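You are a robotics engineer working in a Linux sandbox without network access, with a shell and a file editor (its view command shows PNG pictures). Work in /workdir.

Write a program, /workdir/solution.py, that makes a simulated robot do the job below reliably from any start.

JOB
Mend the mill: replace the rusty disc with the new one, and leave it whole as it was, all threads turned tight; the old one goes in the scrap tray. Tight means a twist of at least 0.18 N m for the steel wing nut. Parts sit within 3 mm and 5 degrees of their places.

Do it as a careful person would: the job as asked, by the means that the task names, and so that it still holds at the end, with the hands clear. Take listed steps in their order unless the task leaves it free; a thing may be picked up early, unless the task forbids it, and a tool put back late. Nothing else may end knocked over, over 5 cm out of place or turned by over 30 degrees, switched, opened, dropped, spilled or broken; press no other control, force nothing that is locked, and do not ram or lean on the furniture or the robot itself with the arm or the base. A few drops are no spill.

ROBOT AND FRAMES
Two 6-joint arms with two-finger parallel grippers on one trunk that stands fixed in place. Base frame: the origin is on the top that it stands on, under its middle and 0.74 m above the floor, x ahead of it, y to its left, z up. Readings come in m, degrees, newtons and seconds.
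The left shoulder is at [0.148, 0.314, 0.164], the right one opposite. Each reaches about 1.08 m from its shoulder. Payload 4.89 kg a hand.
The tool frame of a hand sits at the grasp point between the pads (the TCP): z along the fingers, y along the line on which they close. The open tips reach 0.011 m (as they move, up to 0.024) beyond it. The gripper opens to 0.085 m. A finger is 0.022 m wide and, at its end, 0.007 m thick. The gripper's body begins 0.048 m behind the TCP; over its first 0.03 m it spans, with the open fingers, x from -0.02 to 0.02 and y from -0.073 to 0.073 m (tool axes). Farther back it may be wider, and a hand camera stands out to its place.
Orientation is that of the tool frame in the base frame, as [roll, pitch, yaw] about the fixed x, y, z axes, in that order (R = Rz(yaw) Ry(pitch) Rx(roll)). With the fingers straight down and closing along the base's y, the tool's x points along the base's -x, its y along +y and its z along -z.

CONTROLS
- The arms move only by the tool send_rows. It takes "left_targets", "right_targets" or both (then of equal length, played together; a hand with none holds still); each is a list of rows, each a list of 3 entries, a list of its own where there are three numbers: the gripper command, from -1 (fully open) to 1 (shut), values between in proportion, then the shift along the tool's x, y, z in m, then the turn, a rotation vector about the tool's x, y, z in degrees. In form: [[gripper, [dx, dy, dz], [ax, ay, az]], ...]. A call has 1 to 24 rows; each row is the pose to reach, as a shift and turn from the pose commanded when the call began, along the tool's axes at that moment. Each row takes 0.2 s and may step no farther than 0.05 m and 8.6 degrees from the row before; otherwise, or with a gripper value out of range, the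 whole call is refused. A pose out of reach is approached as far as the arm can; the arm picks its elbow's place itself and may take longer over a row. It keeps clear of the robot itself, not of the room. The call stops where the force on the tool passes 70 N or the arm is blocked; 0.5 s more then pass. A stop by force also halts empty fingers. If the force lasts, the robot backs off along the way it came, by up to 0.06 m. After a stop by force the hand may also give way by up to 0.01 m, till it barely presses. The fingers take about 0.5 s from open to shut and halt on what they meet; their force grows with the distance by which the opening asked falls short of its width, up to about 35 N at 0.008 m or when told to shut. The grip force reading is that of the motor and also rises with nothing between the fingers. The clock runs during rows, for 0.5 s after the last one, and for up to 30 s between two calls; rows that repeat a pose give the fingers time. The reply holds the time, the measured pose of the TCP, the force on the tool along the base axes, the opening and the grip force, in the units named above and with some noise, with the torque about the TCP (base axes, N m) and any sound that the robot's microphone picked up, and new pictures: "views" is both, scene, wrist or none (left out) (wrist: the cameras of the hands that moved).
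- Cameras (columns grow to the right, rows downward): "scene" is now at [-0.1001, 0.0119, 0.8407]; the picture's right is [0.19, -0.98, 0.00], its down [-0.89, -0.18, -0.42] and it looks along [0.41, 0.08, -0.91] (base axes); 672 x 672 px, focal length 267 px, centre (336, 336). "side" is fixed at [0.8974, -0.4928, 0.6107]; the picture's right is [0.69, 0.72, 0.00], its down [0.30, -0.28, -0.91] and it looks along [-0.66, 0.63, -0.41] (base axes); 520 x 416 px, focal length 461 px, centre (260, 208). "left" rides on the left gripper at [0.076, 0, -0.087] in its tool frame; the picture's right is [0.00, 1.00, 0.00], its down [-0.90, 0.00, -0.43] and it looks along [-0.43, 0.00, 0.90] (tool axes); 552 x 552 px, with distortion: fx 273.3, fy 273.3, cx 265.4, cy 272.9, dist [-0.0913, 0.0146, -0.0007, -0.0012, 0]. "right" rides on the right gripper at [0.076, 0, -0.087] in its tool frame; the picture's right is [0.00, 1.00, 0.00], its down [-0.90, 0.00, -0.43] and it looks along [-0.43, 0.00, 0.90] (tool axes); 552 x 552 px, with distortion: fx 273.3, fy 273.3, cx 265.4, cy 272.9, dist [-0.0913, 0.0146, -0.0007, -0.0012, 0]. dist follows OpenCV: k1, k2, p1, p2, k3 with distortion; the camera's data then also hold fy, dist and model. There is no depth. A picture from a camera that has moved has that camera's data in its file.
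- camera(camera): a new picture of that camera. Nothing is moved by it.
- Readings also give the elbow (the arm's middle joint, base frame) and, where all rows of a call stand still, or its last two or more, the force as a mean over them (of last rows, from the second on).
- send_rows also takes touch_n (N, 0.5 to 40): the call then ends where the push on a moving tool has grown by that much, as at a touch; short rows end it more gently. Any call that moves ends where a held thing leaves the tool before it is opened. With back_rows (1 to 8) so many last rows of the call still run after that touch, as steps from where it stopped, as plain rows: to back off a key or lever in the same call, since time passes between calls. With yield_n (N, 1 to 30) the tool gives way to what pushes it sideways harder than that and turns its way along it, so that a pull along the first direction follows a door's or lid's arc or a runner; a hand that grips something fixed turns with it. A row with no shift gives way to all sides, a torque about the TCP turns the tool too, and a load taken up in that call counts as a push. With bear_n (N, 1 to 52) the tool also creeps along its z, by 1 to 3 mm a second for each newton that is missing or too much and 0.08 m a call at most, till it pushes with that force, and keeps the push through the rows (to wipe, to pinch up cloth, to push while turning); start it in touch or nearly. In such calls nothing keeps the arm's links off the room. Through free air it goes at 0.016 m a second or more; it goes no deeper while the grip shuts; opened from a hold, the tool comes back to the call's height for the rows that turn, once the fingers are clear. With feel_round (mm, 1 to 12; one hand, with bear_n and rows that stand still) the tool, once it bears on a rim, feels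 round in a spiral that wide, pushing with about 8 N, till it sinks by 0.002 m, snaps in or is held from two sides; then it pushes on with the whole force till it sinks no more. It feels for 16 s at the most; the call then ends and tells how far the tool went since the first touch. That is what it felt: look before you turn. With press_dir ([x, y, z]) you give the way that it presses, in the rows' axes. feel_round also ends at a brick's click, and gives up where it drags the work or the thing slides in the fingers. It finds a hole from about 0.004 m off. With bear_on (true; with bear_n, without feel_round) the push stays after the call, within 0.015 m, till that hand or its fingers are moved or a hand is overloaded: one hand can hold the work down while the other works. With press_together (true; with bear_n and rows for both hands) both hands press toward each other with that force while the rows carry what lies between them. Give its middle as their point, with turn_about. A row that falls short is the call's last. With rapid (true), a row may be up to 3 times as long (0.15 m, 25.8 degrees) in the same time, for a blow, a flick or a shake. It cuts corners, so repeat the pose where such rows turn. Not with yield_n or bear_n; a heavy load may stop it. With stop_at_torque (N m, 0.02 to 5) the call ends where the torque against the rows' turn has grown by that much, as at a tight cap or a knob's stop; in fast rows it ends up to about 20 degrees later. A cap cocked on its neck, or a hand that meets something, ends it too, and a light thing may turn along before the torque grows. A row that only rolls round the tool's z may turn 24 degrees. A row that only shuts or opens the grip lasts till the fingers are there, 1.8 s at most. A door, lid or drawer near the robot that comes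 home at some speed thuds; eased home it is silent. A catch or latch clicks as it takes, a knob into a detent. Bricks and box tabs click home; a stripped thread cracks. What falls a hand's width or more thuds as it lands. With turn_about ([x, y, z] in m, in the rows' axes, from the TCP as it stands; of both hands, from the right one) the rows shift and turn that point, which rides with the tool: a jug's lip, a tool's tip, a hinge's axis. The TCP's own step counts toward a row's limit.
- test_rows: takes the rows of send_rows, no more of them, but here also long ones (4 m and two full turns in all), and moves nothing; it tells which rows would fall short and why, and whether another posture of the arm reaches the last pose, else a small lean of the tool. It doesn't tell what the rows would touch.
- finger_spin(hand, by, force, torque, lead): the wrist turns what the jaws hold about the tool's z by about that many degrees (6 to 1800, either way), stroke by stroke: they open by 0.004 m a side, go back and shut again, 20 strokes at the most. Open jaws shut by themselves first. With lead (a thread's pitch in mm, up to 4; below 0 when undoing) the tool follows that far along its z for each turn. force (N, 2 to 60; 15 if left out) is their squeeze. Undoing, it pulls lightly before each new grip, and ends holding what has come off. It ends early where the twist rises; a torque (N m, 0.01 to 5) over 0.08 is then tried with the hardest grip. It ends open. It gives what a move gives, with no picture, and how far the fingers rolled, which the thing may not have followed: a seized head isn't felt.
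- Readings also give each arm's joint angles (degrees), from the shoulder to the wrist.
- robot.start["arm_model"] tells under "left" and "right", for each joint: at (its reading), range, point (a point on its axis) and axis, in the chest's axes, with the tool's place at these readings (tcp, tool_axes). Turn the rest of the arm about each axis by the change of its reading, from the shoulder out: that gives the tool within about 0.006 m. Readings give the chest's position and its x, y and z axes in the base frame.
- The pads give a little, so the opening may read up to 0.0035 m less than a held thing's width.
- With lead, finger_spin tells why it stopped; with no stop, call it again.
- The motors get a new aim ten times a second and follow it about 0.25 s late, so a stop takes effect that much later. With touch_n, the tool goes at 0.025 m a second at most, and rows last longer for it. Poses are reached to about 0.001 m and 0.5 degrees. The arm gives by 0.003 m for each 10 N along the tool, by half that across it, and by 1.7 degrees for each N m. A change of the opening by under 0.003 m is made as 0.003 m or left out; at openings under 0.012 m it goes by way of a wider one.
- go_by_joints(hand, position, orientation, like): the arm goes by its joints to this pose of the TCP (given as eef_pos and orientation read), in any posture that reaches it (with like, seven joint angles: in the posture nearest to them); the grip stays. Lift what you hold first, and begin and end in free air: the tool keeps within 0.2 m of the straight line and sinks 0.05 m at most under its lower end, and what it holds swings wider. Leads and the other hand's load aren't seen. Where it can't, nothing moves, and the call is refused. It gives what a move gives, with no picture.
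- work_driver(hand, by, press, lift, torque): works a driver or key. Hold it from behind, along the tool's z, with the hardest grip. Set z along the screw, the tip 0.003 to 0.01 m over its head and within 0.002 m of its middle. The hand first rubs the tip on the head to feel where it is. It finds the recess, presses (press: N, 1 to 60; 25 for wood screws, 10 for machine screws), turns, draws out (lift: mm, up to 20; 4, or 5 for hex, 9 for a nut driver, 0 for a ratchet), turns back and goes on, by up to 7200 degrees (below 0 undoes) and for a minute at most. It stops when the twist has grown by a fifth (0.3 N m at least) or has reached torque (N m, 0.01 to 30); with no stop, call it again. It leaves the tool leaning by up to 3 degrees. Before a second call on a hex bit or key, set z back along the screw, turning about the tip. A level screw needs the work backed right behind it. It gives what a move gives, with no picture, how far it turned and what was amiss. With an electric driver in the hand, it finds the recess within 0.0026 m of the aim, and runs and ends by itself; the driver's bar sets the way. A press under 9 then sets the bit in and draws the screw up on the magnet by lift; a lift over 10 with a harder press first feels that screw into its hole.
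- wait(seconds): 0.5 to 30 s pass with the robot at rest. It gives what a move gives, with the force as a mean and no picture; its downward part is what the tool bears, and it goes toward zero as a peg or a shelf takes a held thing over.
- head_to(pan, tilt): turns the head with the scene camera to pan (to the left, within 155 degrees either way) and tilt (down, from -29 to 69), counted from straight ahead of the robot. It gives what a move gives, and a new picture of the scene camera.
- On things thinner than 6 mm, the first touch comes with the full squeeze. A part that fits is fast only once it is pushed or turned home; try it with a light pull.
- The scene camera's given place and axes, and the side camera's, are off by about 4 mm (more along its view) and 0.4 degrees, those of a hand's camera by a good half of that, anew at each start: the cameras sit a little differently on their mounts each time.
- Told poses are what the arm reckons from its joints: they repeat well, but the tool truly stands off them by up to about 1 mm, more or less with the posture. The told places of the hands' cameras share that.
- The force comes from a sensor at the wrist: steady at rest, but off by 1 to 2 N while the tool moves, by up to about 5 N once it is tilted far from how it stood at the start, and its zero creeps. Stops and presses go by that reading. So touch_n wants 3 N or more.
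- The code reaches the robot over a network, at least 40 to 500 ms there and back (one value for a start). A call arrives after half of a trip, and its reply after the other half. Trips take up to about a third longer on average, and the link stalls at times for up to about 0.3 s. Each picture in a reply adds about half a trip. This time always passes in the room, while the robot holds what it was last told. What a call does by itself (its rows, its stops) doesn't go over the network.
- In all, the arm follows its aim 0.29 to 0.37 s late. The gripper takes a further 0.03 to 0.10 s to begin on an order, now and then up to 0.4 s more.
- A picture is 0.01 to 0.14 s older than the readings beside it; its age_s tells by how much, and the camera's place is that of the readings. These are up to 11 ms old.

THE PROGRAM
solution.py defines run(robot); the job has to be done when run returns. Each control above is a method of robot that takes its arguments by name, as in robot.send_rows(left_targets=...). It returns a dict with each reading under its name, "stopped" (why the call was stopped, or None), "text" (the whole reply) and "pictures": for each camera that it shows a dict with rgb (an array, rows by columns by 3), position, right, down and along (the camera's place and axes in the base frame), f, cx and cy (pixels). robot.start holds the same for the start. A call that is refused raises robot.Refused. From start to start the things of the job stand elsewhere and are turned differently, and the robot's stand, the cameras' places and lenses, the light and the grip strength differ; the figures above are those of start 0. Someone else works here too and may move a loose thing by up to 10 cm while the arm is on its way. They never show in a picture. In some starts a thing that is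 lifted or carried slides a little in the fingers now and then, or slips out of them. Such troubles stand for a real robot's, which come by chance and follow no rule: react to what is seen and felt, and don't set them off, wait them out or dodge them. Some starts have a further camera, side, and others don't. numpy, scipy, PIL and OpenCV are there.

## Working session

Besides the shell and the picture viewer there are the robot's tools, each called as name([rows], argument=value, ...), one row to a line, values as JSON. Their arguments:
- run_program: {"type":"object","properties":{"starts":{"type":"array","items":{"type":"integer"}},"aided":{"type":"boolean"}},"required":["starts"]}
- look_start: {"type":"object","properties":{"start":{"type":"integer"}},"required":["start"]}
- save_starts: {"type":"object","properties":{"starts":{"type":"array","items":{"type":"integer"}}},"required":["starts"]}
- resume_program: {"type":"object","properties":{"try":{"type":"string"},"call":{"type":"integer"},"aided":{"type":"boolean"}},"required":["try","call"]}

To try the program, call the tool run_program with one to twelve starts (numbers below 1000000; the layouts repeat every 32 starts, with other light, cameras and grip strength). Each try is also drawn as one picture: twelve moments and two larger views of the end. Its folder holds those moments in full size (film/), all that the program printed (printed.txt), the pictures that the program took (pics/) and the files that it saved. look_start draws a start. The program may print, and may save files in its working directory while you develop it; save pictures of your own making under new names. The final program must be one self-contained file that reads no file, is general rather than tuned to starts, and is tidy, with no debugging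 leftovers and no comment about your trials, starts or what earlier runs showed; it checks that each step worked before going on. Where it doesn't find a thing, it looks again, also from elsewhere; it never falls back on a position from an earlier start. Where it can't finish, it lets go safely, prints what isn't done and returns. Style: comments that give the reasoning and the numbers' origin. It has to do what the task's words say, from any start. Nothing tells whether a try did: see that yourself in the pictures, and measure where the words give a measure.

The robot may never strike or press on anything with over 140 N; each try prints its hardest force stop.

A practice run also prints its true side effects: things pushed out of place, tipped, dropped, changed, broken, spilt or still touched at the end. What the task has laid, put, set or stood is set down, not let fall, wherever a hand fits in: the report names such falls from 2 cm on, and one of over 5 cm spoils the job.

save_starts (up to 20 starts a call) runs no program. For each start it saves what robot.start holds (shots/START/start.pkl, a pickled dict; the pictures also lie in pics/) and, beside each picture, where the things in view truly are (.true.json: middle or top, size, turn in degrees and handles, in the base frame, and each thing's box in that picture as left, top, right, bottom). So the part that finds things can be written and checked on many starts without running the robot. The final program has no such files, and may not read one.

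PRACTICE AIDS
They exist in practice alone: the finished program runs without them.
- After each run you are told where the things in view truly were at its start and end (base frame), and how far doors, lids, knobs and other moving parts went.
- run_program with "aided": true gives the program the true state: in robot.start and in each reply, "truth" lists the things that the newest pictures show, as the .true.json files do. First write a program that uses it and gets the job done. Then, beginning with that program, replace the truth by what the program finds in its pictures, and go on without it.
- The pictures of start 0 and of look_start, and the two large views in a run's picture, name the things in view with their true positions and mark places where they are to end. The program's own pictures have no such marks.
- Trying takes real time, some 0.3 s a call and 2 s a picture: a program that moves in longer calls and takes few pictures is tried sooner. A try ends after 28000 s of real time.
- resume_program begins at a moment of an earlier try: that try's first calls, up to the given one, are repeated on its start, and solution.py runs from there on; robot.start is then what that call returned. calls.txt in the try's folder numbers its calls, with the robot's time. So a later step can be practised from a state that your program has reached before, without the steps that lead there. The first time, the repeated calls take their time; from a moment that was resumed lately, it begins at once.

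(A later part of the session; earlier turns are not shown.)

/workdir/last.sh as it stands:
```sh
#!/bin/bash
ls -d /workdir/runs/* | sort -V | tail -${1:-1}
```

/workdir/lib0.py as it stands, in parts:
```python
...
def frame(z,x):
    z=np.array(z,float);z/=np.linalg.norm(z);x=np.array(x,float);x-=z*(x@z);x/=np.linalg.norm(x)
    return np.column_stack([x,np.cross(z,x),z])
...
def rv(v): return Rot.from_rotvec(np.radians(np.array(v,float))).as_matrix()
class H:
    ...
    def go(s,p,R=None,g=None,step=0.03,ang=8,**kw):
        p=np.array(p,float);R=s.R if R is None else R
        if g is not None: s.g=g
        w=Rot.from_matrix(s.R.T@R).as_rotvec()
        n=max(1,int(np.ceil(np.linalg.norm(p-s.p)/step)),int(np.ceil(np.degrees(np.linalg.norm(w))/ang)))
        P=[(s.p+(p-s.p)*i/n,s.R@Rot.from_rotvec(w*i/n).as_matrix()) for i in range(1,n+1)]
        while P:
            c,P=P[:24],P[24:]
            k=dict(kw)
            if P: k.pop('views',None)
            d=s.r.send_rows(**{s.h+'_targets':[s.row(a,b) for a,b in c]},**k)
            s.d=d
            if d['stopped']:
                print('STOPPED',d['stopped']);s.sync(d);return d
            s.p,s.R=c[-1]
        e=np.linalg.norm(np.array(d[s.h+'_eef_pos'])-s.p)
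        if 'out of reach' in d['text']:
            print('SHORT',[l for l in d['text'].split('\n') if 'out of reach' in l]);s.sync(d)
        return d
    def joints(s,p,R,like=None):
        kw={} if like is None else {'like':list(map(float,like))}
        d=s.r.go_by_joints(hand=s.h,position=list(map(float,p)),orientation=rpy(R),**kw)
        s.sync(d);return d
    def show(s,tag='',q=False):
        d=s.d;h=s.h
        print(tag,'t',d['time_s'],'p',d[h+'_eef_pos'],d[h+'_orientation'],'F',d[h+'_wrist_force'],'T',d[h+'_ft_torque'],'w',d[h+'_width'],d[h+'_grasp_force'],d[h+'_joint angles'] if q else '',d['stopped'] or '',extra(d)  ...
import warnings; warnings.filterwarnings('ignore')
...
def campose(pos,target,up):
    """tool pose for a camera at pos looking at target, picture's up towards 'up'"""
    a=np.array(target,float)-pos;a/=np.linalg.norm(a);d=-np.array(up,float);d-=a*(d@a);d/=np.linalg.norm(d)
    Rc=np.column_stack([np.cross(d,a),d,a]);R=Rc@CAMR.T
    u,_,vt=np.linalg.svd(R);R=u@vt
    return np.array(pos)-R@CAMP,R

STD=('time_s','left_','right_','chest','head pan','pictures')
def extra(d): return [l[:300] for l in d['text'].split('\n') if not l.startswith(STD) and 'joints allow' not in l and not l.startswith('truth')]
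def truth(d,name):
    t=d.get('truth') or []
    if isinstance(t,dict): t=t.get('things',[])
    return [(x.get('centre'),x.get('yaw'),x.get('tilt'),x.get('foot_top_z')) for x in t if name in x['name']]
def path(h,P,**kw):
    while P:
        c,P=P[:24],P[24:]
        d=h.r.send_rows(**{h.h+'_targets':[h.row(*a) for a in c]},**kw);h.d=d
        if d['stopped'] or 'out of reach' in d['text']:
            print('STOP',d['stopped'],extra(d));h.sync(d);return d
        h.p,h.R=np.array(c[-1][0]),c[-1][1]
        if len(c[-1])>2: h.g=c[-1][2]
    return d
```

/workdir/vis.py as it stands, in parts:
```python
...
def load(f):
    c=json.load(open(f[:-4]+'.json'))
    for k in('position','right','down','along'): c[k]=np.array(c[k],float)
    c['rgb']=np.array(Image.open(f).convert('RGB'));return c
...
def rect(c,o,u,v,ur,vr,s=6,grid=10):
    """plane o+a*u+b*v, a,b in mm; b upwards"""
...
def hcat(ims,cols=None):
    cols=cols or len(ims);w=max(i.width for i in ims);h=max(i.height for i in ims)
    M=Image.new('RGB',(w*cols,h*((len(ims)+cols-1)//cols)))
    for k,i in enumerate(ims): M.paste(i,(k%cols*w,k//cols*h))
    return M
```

View /workdir/v/a.png

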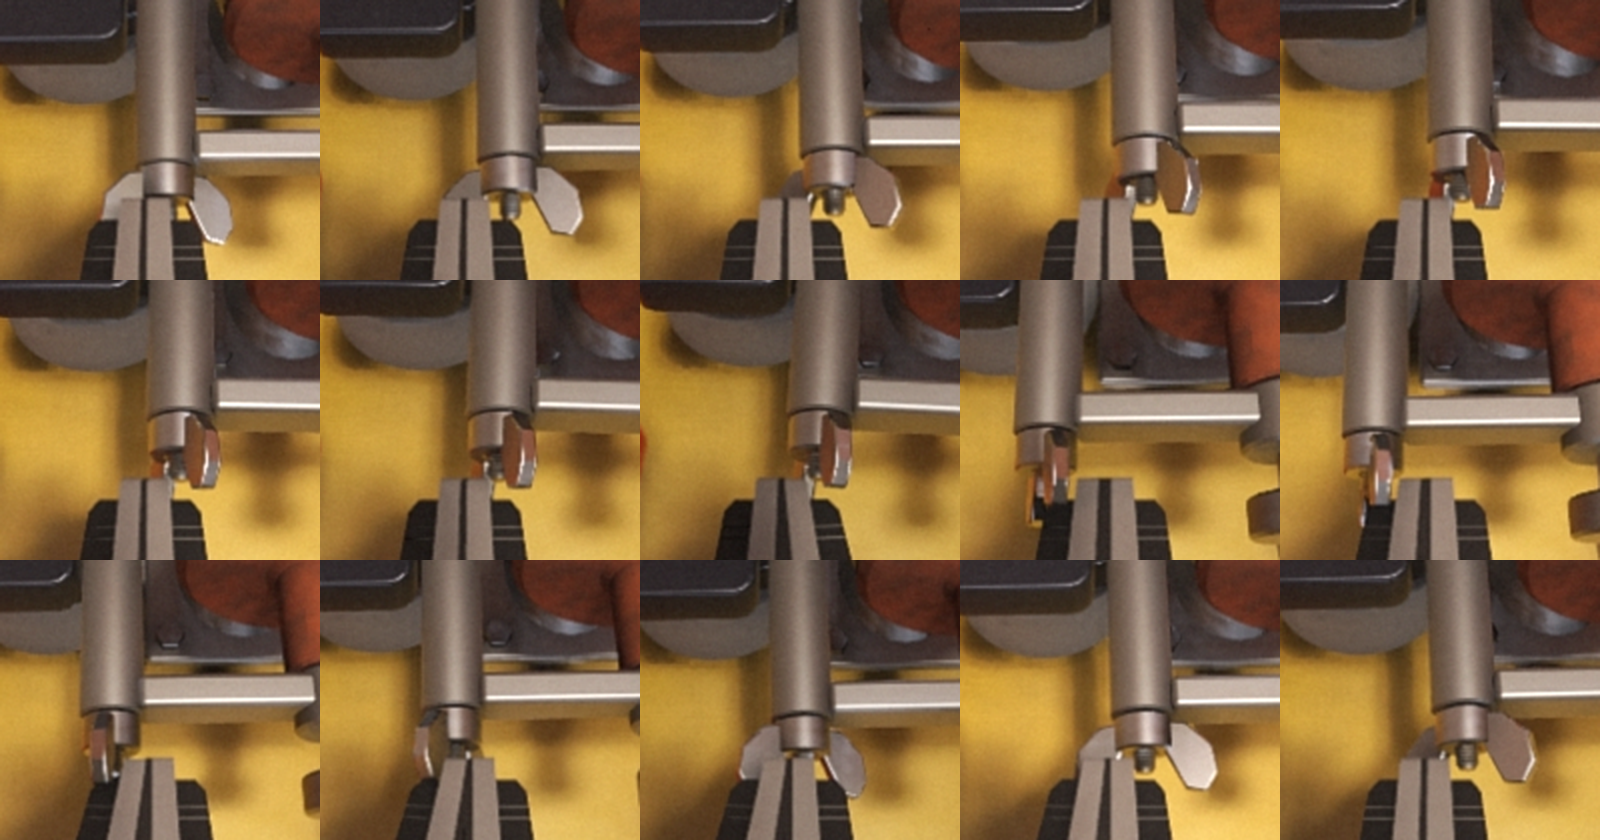

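```bash
cd /workdir
python3 - <<'E'
s=open('/workdir/lib0.py').read()
s=s.replace("print('STOPPED',d['stopped'])","print('STOPPED',d['stopped'][:70])").replace("print('STOP',d['stopped'],extra(d))","print('STOP',(d['stopped'] or str(extra(d)))[:200])")
s=s.replace("not l.startswith('truth')]","not l.startswith(('truth','stop'))]").replace("d['stopped'] or '',extra(d)","(d['stopped'] or '')[:80],extra(d)")
open('/workdir/lib0.py','w').write(s)
E
cat > e8.py <<'E'
def run(robot):
    r=H(robot,'right');l=H(robot,'left')
    def shot(h,pos,tgt,up=(0,0,1)):
        p,R=campose(np.array(pos,float),tgt,up)
        try: h.joints(p,R)
        except Exception as e: print(pos,str(e)[:150]);return
        robot.camera(camera=h.h)
    if robot.start['left_eef_pos'][1]<0.2:
        l.joints([0.3,0.45,0.5],frame([0,0,-1],[-1,0,0]))
        # right gripper posed in front of the left camera
        r.joints([0.3,0.0,0.42],frame([0,0,-1],[1,0,0]));r.go(r.p,g=1);r.show()
        shot(l,[0.32,0.36,0.50],[0.32,0,0.50])
        shot(l,[0.30,0.20,0.42],[0.30,0,0.44])
        r.go(r.p,frame([0,0,-1],[0,-1,0]),ang=23);r.show();robot.camera(camera='left')
        r.go(r.p,g=0.3);r.show();robot.camera(camera='left')
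        shot(l,[0.30,0.36,0.50],[0.30,0,0.50])
        r.go(r.p,g=-1);r.show();robot.camera(camera='left')
        r.go(r.p,frame([0,0,-1],[0,1,0])@rv([0,0,0.01]),ang=23);r.show();robot.camera(camera='left')
    else:
        l.joints([0.3,0.55,0.5],frame([0,0,-1],[-1,0,0]))
        shot(r,[0.25,-0.28,0.25],[0.15,0,0.13])
        shot(r,[0.0,-0.22,0.22],[0.05,0,0.12])
        shot(r,[-0.1,-0.22,0.22],[0.0,0,0.12])
        shot(r,[0.1,-0.2,0.30],[0.1,0,0.125])
        shot(r,[0.1,0.0,0.42],[0.1,0,0.1],(1,0,0))
E
cat lib0.py e8.py > solution.py
```

```text
(no output)
```

run_program(starts=[7,9], aided=true)

```text
start 7: the program ran to its end; ended at 16 s after 16 calls; force stops 0; side effects: none; picture: runs/012_start7/film.png
truly, at the start (base frame, m): new disc middle [0.175, -0.233, 0.021], turned -48.0 degrees; mill yoke middle [0.092, 0.0, 0.124], turned 180.0 degrees; steel wing nut middle [0.066, -0.06, 0.125], turned 177.0 degrees; steel wing nut middle [0.066, 0.06, 0.125], turned 177.0 degrees; rusty disc middle [0.108, 0.0, 0.124], turned 0.0 degrees; nix scrap top [0.063, 0.211, 0.004], turned -77.0 degrees; leaflet middle [0.355, 0.242, 0.133], turned -105.0 degrees; hand mill crank middle [0.315, -0.001, 0.053], turned to 0.0 degrees (shut 0.0, open 360.0)
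truly, at the end (base frame, m): new disc middle [0.175, -0.233, 0.021], turned -48.0 degrees; mill yoke middle [0.092, 0.0, 0.124], turned 180.0 degrees; steel wing nut middle [0.066, -0.06, 0.125], turned 177.0 degrees; steel wing nut middle [0.066, 0.06, 0.125], turned 177.0 degrees; rusty disc middle [0.108, 0.0, 0.124], turned 0.0 degrees; nix scrap top [0.063, 0.211, 0.004], turned -77.0 degrees; hand mill crank middle [0.315, -0.001, 0.053], turned to 0.0 degrees (shut 0.0, open 360.0); leaflet middle [0.355, 0.242, 0.133], turned -105.0 degrees
truly, parts that move: hand mill crank turns from 0 (shut) to 360 (open) degrees: 0 at the start, 0 to 0 on the way, 0 at the end
 t 6.8 p [0.2997, 0.0001, 0.4199] [179.8, -0.2, 0.0] F [0.9, 0.2, -0.7] T [-0.03, 0.12, 0.0] w 0.0 21.5   
[0.3, 0.2, 0.42] it found no way there; nothing moved
 t 10.6 p [0.2996, 0.0001, 0.4198] [180.0, 0.1, -90.1] F [0.1, -0.4, -0.6] T [0.05, 0.0, 0.0] w 0.0 21.5   
 t 11.8 p [0.2996, 0.0001, 0.4197] [180.0, 0.1, -90.0] F [0.2, -0.5, -0.7] T [0.07, 0.02, 0.01] w 0.0301 0.1   
 t 14.1 p [0.2996, 0.0001, 0.4196] [180.0, 0.1, -90.0] F [0.3, -0.3, -1.0] T [0.03, 0.03, 0.0] w 0.0853 0.0   
SHORT ['right hand out of reach, approached as far as the arm can: row 6 (row 6: joint 6 at its end (1 is at the shoulder); short by 0.001 m and 5.0 degrees)']
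 t 16.1 p [0.2995, 0.0004, 0.4203] [179.9, -0.1, 39.7] F [0.7, 0.1, 0.0] T [-0.02, 0.09, 0.0] w 0.0853 0.0   ['right hand out of reach, approached as far as the arm can: row 6 (row 6: joint 6 at its end (1 is at the shoulder); short by 0.001 m and 5.0 degrees)']

start 9: the program ran to its end; ended at 9 s after 8 calls; force stops 1, the hardest at 136 N; side effects: pressed on nix mill with the arm or base; picture: runs/012_start9/film.png
truly, at the start (base frame, m): new disc middle [0.121, -0.167, 0.021], turned -50.0 degrees; mill yoke middle [0.092, 0.0, 0.124], turned 180.0 degrees; steel wing nut middle [0.066, -0.06, 0.125], turned 177.0 degrees; steel wing nut middle [0.066, 0.06, 0.125], turned 177.0 degrees; rusty disc middle [0.108, 0.0, 0.124], turned 0.0 degrees; nix scrap top [0.047, 0.234, 0.004], turned -126.0 degrees; leaflet middle [0.392, 0.259, 0.133], turned -89.0 degrees
truly, at the end (base frame, m): new disc middle [0.121, -0.167, 0.021], turned -50.0 degrees; mill yoke middle [0.092, 0.0, 0.124], turned 180.0 degrees; steel wing nut middle [0.066, -0.06, 0.125], turned 177.0 degrees; steel wing nut middle [0.066, 0.06, 0.125], turned 177.0 degrees; rusty disc middle [0.108, 0.0, 0.124], turned 0.0 degrees; nix scrap top [0.047, 0.234, 0.004], turned -126.0 degrees; hand mill crank middle [0.315, -0.001, 0.053], turned to 0.0 degrees (shut 0.0, open 360.0); scrap tray middle [0.047, 0.234, 0.015], turned -126.0 degrees
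truly, parts that move: hand mill crank turns from 0 (shut) to 360 (open) degrees: 0 at the start, 0 to 0 on the way, 0 at the end
[0.25, -0.28, 0.25] it found no way there; nothing moved
[0.0, -0.22, 0.22] it found no way there; nothing moved
[0.1, -0.2, 0.3] it found no way there; nothing moved
```

```bash
cd /workdir
python3 - <<E
from vis import *
fs=sorted(glob.glob('runs/012_start7/pics/*_left.png'))[1:]
print(fs)
hcat([rect(load(f),[0.2996,0,0.4198],[-1,0,0],[0,0,1],(-110,110),(-40,200),2,20) for f in fs[:6]],3).save('v/a.png')
E
```

```text
['runs/012_start7/pics/006_left.png', 'runs/012_start7/pics/010_left.png', 'runs/012_start7/pics/012_left.png', 'runs/012_start7/pics/014_left.png', 'runs/012_start7/pics/016_left.png', 'runs/012_start7/pics/019_left.png']
```

View /workdir/v/a.png

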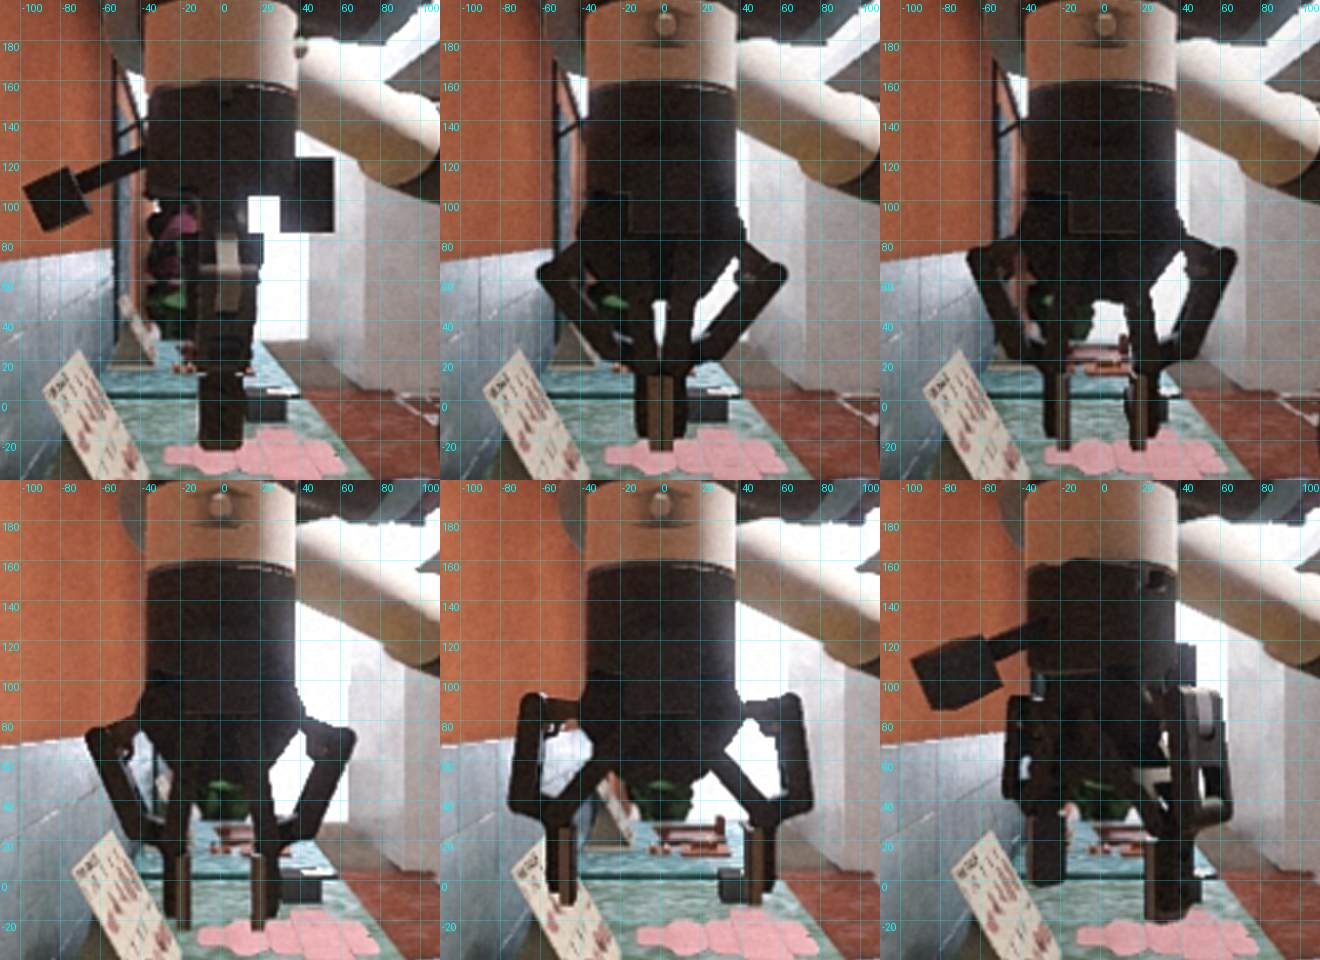

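```bash
cd /workdir
python3 - <<E
from vis import *
a=rect(load('shots/10/pics/000_side.png'),[0,0,0],[1,0,0],[0,0,1],(-100,400),(-10,290),2,20)
b=rect(load('shots/3/pics/000_side.png'),[0,0,0],[1,0,0],[0,0,1],(-160,340),(-10,350),2,20)
c=rect(load('shots/13/pics/000_scene.png'),[0,0,0.1],[1,0,0],[0,1,0],(-160,340),(-80,200),2,20)
hcat([a,b,c],2).save('v/a.png')
for s in (10,3): print(load(f'shots/{s}/pics/000_side.png')['position'])
E
```

```text
[ 0.4473 -0.8356  0.4536]
[ 0.412  -0.5213  0.5964]
```

View /workdir/v/a.png

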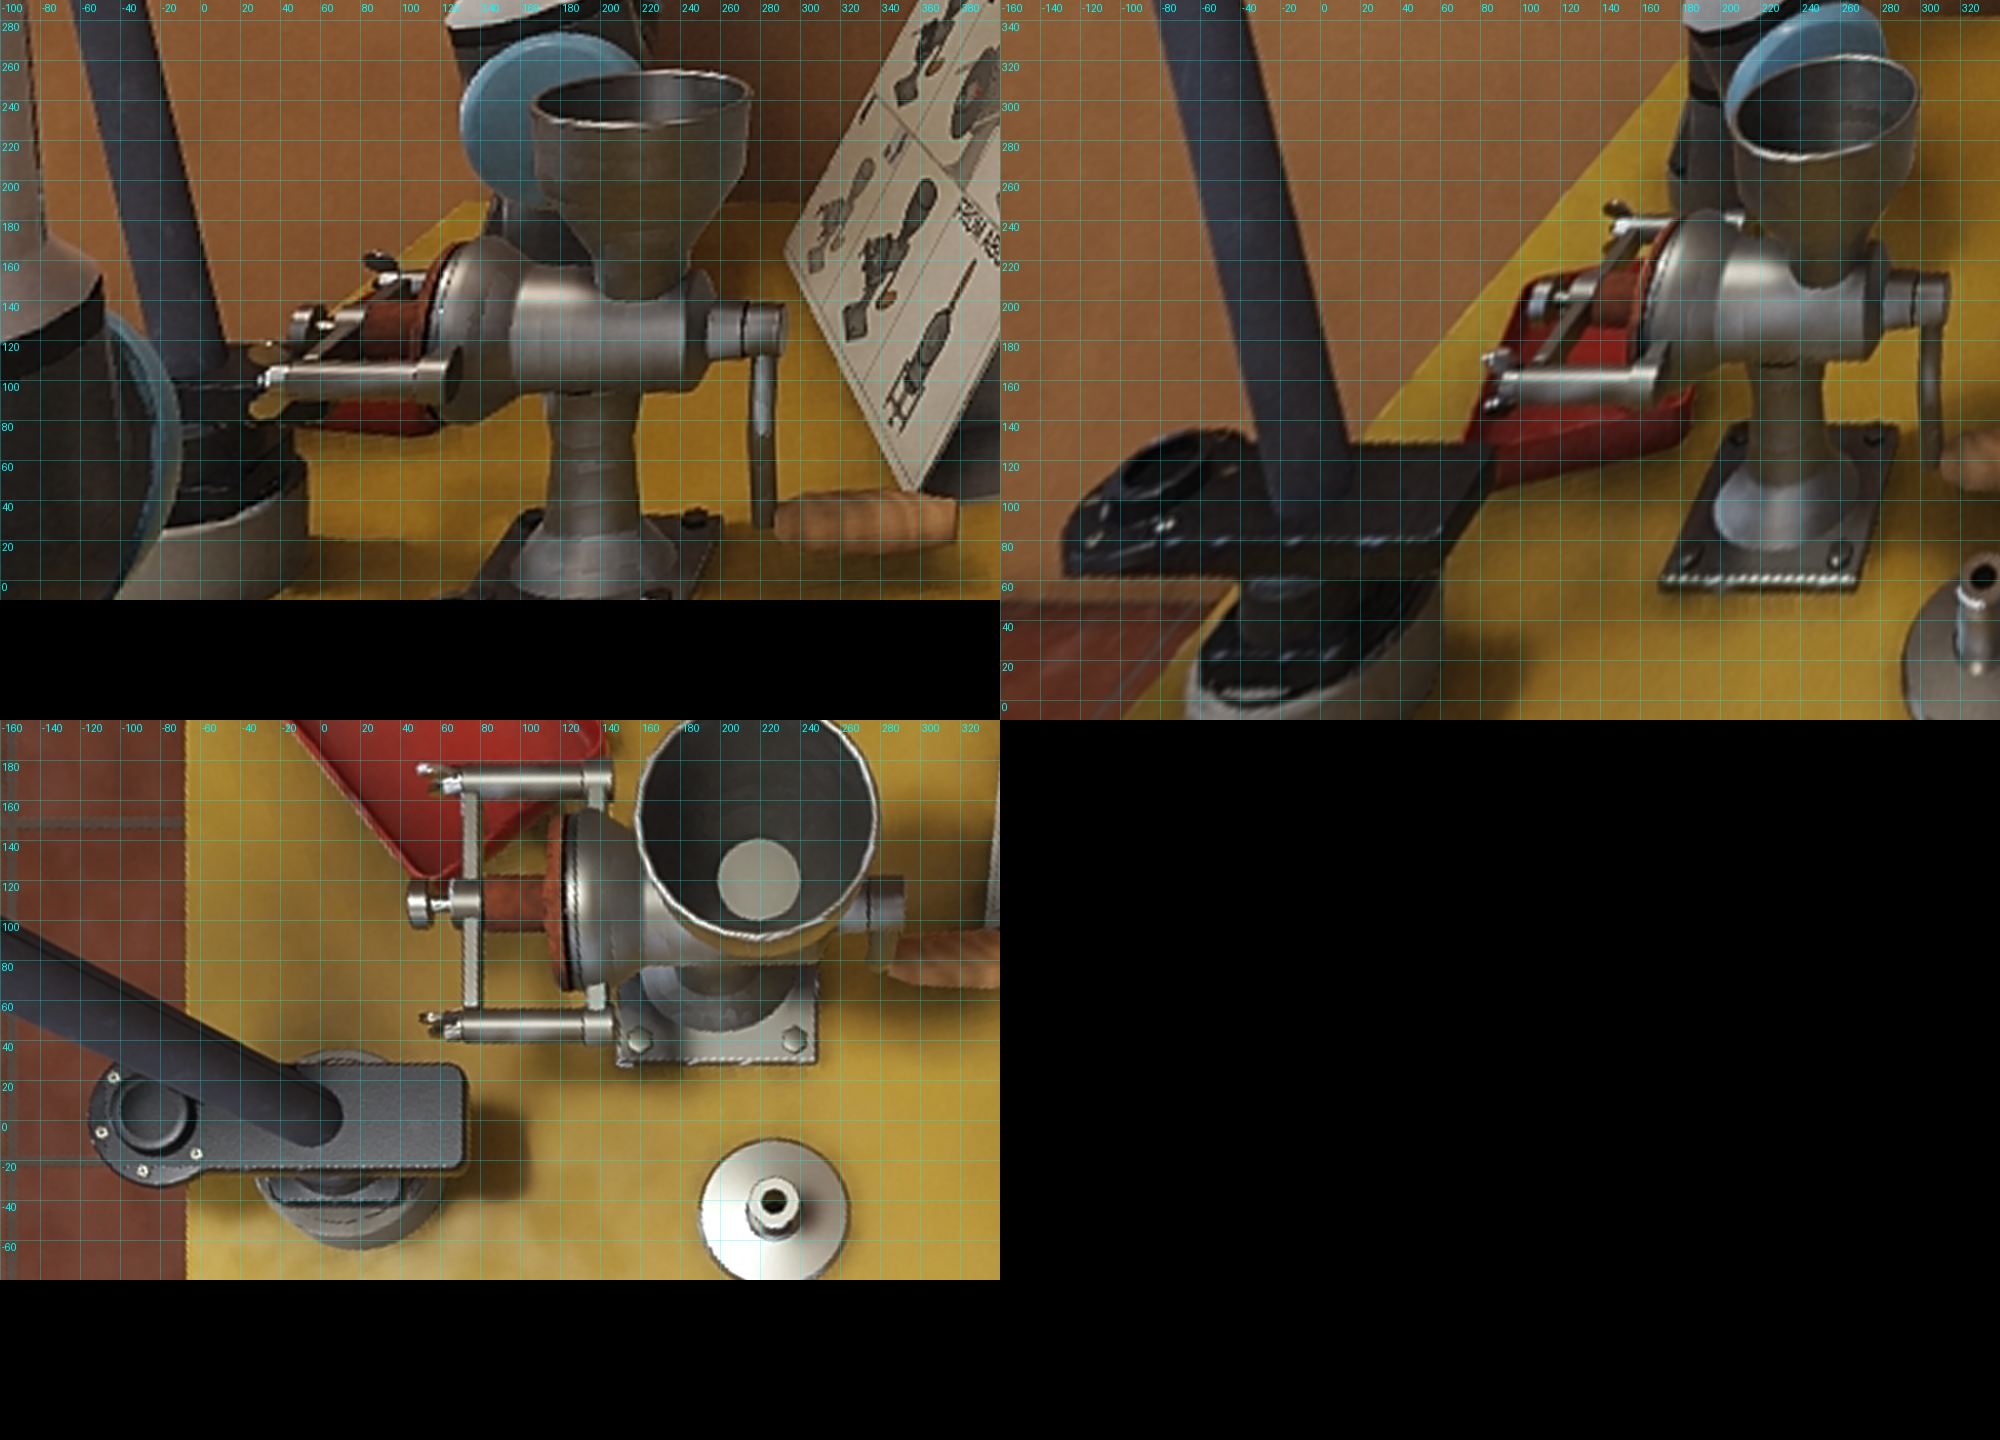

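```bash
cd /workdir
cat >> lib0.py <<'E'
LOOP=[(-12,13),(-13,0),(-10,-8),(-5.5,-12),(-9,-3),(-13,9),(-29,10),(-39,12),(-46,8),(-48,4),(-44,12),(-26,14)]
def pawl(h,c,u,R,s,sign=1,n=1,w=36,**kw):
    """c: nut base centre when tight; s: advance; sign=1 undo"""
    up=-R[:,2];er=np.cross(up,u)*sign
    P=[]
    for k in range(n):
        for a,z in LOOP[1:]+LOOP[:1]:
            P.append((c+u*(0.0205+s+sign*0.0005*k)+er*(a+w/2)/1e3+up*(z+23.3)/1e3,R))
    return path(h,P,**kw)
def pawl_start(c,u,R,s,sign=1,w=36,z=13):
    up=-R[:,2];er=np.cross(up,u)*sign
    return c+u*(0.0205+s)+er*(-12+w/2)/1e3+up*(z+23.3)/1e3
E
cat > e9.py <<'E'
def run(robot):
    r=H(robot,'right')
    u=np.array([1.,0,0]);c=np.array([0.124,0.04,0.125]);R=frame([0,0,-1],[0,1,0])
    r.go([0.25,0.04,0.3],R,ang=20);R=frame([0,0,-1],[1,0,0]);r.go([0.2,0.04,0.25],R,g=1-36/42.5,ang=20)
    r.go(pawl_start(c,u,R,0,z=30));r.go(pawl_start(c,u,R,0),views='wrist');r.show(q=True)
    f0=np.array(r.d['right_wrist_force'])
    def st(tag):
        d=r.d;n=[(x[0],x[2],x[3]) for x in truth(d,'nut') if x[0][1]<0.1]
        print(tag,(np.array(d['right_wrist_force'])-f0).round(1),n);return n
    up=-R[:,2];er=np.cross(up,u)
    for a,z in LOOP[1:]+LOOP[:1]+LOOP[1:]+LOOP[:1]:
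        path(r,[(c+u*0.0205+er*(a+18)/1e3+up*(z+23.3)/1e3,R)]);st((a,z))
    s=0.001
    for k in range(2,40):
        d=pawl(r,c,u,R,s,views='wrist' if k>22 else 'none');n=st(k+1)
        if d['stopped'] or not n or n[0][0][2]<0.11: break
        s=n[0][0][0]-0.134
E
cat lib0.py e9.py > solution.py
```

```text
(no output)
```

run_program(starts=[0], aided=true)

```text
start 0: the program crashed; ended at 0 s after 1 calls; force stops 0; side effects: none; picture: runs/013_start0/film.png
truly, at the start (base frame, m): new disc middle [0.135, 0.173, 0.021], turned -25.0 degrees; mill yoke middle [0.108, 0.1, 0.124], turned 0.0 degrees; steel wing nut middle [0.134, 0.16, 0.125], turned -3.0 degrees; steel wing nut middle [0.134, 0.04, 0.125], turned -3.0 degrees; rusty disc middle [0.092, 0.1, 0.124], turned 180.0 degrees; nix scrap top [0.145, -0.12, 0.004], turned 87.0 degrees
truly, at the end (base frame, m): new disc middle [0.135, 0.173, 0.021], turned -25.0 degrees; mill yoke middle [0.108, 0.1, 0.124], turned 0.0 degrees; steel wing nut middle [0.134, 0.16, 0.125], turned -3.0 degrees; steel wing nut middle [0.134, 0.04, 0.125], turned -3.0 degrees; rusty disc middle [0.092, 0.1, 0.124], turned 180.0 degrees; nix scrap top [0.145, -0.12, 0.004], turned 87.0 degrees
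Traceback (most recent call last):
  File "solution.py", line 83, in run
    r.go([0.25,0.04,0.3],R,ang=20);R=frame([0,0,-1],[1,0,0]);r.go([0.2,0.04,0.25],R,g=1-36/42.5,ang=20)
    ~~~~^^^^^^^^^^^^^^^^^^^^^^^^^^
  File "solution.py", line 28, in go
    d=s.r.send_rows(**{s.h+'_targets':[s.row(a,b) for a,b in c]},**k)
Refused: row 1 steps farther than a row can; nothing moved
```

```bash
cd /workdir; R=$(./last.sh); head -28 $R/printed.txt | cut -c1-200
```

```text
Traceback (most recent call last):
  File "solution.py", line 83, in run
    r.go([0.25,0.04,0.3],R,ang=20);R=frame([0,0,-1],[1,0,0]);r.go([0.2,0.04,0.25],R,g=1-36/42.5,ang=20)
    ~~~~^^^^^^^^^^^^^^^^^^^^^^^^^^
  File "solution.py", line 28, in go
    d=s.r.send_rows(**{s.h+'_targets':[s.row(a,b) for a,b in c]},**k)
Refused: row 1 steps farther than a row can; nothing moved
```

```bash
cd /workdir; ls; cat lib0.py; cat e9.py
```

```text
e1.py
e2.py
e3.py
e4.py
e5.py
e6.py
e7.py
e8.py
e9.py
kin.py
last.sh
lib0.py
mont.py
pics
runs
shots
solution.py
start0
tab.py
v
vis.py
import numpy as np, time, json, pickle
from scipy.spatial.transform import Rotation as Rot
np.set_printoptions(precision=4,suppress=True,linewidth=200)
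def frame(z,x):
    z=np.array(z,float);z/=np.linalg.norm(z);x=np.array(x,float);x-=z*(x@z);x/=np.linalg.norm(x)
    return np.column_stack([x,np.cross(z,x),z])
def rpy(R): return Rot.from_matrix(R).as_euler('xyz',degrees=True).tolist()
def rv(v): return Rot.from_rotvec(np.radians(np.array(v,float))).as_matrix()
class H:
    def __init__(s,robot,hand):
        s.r=robot;s.h=hand;s.g=-1.0;s.sync(robot.start)
    def sync(s,d):
        s.d=d;s.p=np.array(d[s.h+'_eef_pos'],float);s.R=Rot.from_euler('xyz',d[s.h+'_orientation'],degrees=True).as_matrix()
    def row(s,p,R,g=None):
        return [float(s.g if g is None else g),(s.R.T@(np.array(p)-s.p)).tolist(),np.degrees(Rot.from_matrix(s.R.T@R).as_rotvec()).tolist()]
    def test(s,*poses):
        return s.r.test_rows(**{s.h+'_targets':[s.row(p,R) for p,R in poses]})
    def go(s,p,R=None,g=None,step=0.03,ang=8,**kw):
        p=np.array(p,float);R=s.R if R is None else R
        if g is not None: s.g=g
        w=Rot.from_matrix(s.R.T@R).as_rotvec()
        n=max(1,int(np.ceil(np.linalg.norm(p-s.p)/step)),int(np.ceil(np.degrees(np.linalg.norm(w))/ang)))
        P=[(s.p+(p-s.p)*i/n,s.R@Rot.from_rotvec(w*i/n).as_matrix()) for i in range(1,n+1)]
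        while P:
            c,P=P[:24],P[24:]
            k=dict(kw)
            if P: k.pop('views',None)
            d=s.r.send_rows(**{s.h+'_targets':[s.row(a,b) for a,b in c]},**k)
            s.d=d
            if d['stopped']:
                print('STOPPED',d['stopped'][:70]);s.sync(d);return d
            s.p,s.R=c[-1]
        e=np.linalg.norm(np.array(d[s.h+'_eef_pos'])-s.p)
        if 'out of reach' in d['text']:
            print('SHORT',[l for l in d['text'].split('\n') if 'out of reach' in l]);s.sync(d)
        return d
    def joints(s,p,R,like=None):
        kw={} if like is None else {'like':list(map(float,like))}
        d=s.r.go_by_joints(hand=s.h,position=list(map(float,p)),orientation=rpy(R),**kw)
        s.sync(d);return d
    def show(s,tag='',q=False):
        d=s.d;h=s.h
        print(tag,'t',d['time_s'],'p',d[h+'_eef_pos'],d[h+'_orientation'],'F',d[h+'_wrist_force'],'T',d[h+'_ft_torque'],'w',d[h+'_width'],d[h+'_grasp_force'],d[h+'_joint angles'] if q else '',(d['stopped'] or '')[:80],extra(d) or '')
import warnings; warnings.filterwarnings('ignore')
CAMP=np.array([0.076,0,-0.087]); CAMR=np.array([[0,1,0],[-0.9028,0,-0.43],[-0.43,0,0.9028]]).T
def campose(pos,target,up):
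    """tool pose for a camera at pos looking at target, picture's up towards 'up'"""
    a=np.array(target,float)-pos;a/=np.linalg.norm(a);d=-np.array(up,float);d-=a*(d@a);d/=np.linalg.norm(d)
    Rc=np.column_stack([np.cross(d,a),d,a]);R=Rc@CAMR.T
    u,_,vt=np.linalg.svd(R);R=u@vt
    return np.array(pos)-R@CAMP,R

STD=('time_s','left_','right_','chest','head pan','pictures')
def extra(d): return [l[:300] for l in d['text'].split('\n') if not l.startswith(STD) and 'joints allow' not in l and not l.startswith(('truth','stop'))]
def truth(d,name):
    t=d.get('truth') or []
    if isinstance(t,dict): t=t.get('things',[])
    return [(x.get('centre'),x.get('yaw'),x.get('tilt'),x.get('foot_top_z')) for x in t if name in x['name']]
def path(h,P,**kw):
    while P:
        c,P=P[:24],P[24:]
        d=h.r.send_rows(**{h.h+'_targets':[h.row(*a) for a in c]},**kw);h.d=d
        if d['stopped'] or 'out of reach' in d['text']:
            print('STOP',(d['stopped'] or str(extra(d)))[:200]);h.sync(d);return d
        h.p,h.R=np.array(c[-1][0]),c[-1][1]
        if len(c[-1])>2: h.g=c[-1][2]
    return d
LOOP=[(-12,13),(-13,0),(-10,-8),(-5.5,-12),(-9,-3),(-13,9),(-29,10),(-39,12),(-46,8),(-48,4),(-44,12),(-26,14)]
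def pawl(h,c,u,R,s,sign=1,n=1,w=36,**kw):
    """c: nut base centre when tight; s: advance; sign=1 undo"""
    up=-R[:,2];er=np.cross(up,u)*sign
    P=[]
    for k in range(n):
        for a,z in LOOP[1:]+LOOP[:1]:
            P.append((c+u*(0.0205+s+sign*0.0005*k)+er*(a+w/2)/1e3+up*(z+23.3)/1e3,R))
    return path(h,P,**kw)
def pawl_start(c,u,R,s,sign=1,w=36,z=13):
    up=-R[:,2];er=np.cross(up,u)*sign
    return c+u*(0.0205+s)+er*(-12+w/2)/1e3+up*(z+23.3)/1e3
def run(robot):
    r=H(robot,'right')
    u=np.array([1.,0,0]);c=np.array([0.124,0.04,0.125]);R=frame([0,0,-1],[0,1,0])
    r.go([0.25,0.04,0.3],R,ang=20);R=frame([0,0,-1],[1,0,0]);r.go([0.2,0.04,0.25],R,g=1-36/42.5,ang=20)
    r.go(pawl_start(c,u,R,0,z=30));r.go(pawl_start(c,u,R,0),views='wrist');r.show(q=True)
    f0=np.array(r.d['right_wrist_force'])
    def st(tag):
        d=r.d;n=[(x[0],x[2],x[3]) for x in truth(d,'nut') if x[0][1]<0.1]
        print(tag,(np.array(d['right_wrist_force'])-f0).round(1),n);return n
    up=-R[:,2];er=np.cross(up,u)
    for a,z in LOOP[1:]+LOOP[:1]+LOOP[1:]+LOOP[:1]:
        path(r,[(c+u*0.0205+er*(a+18)/1e3+up*(z+23.3)/1e3,R)]);st((a,z))
    s=0.001
    for k in range(2,40):
        d=pawl(r,c,u,R,s,views='wrist' if k>22 else 'none');n=st(k+1)
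        if d['stopped'] or not n or n[0][0][2]<0.11: break
        s=n[0][0][0]-0.134
```

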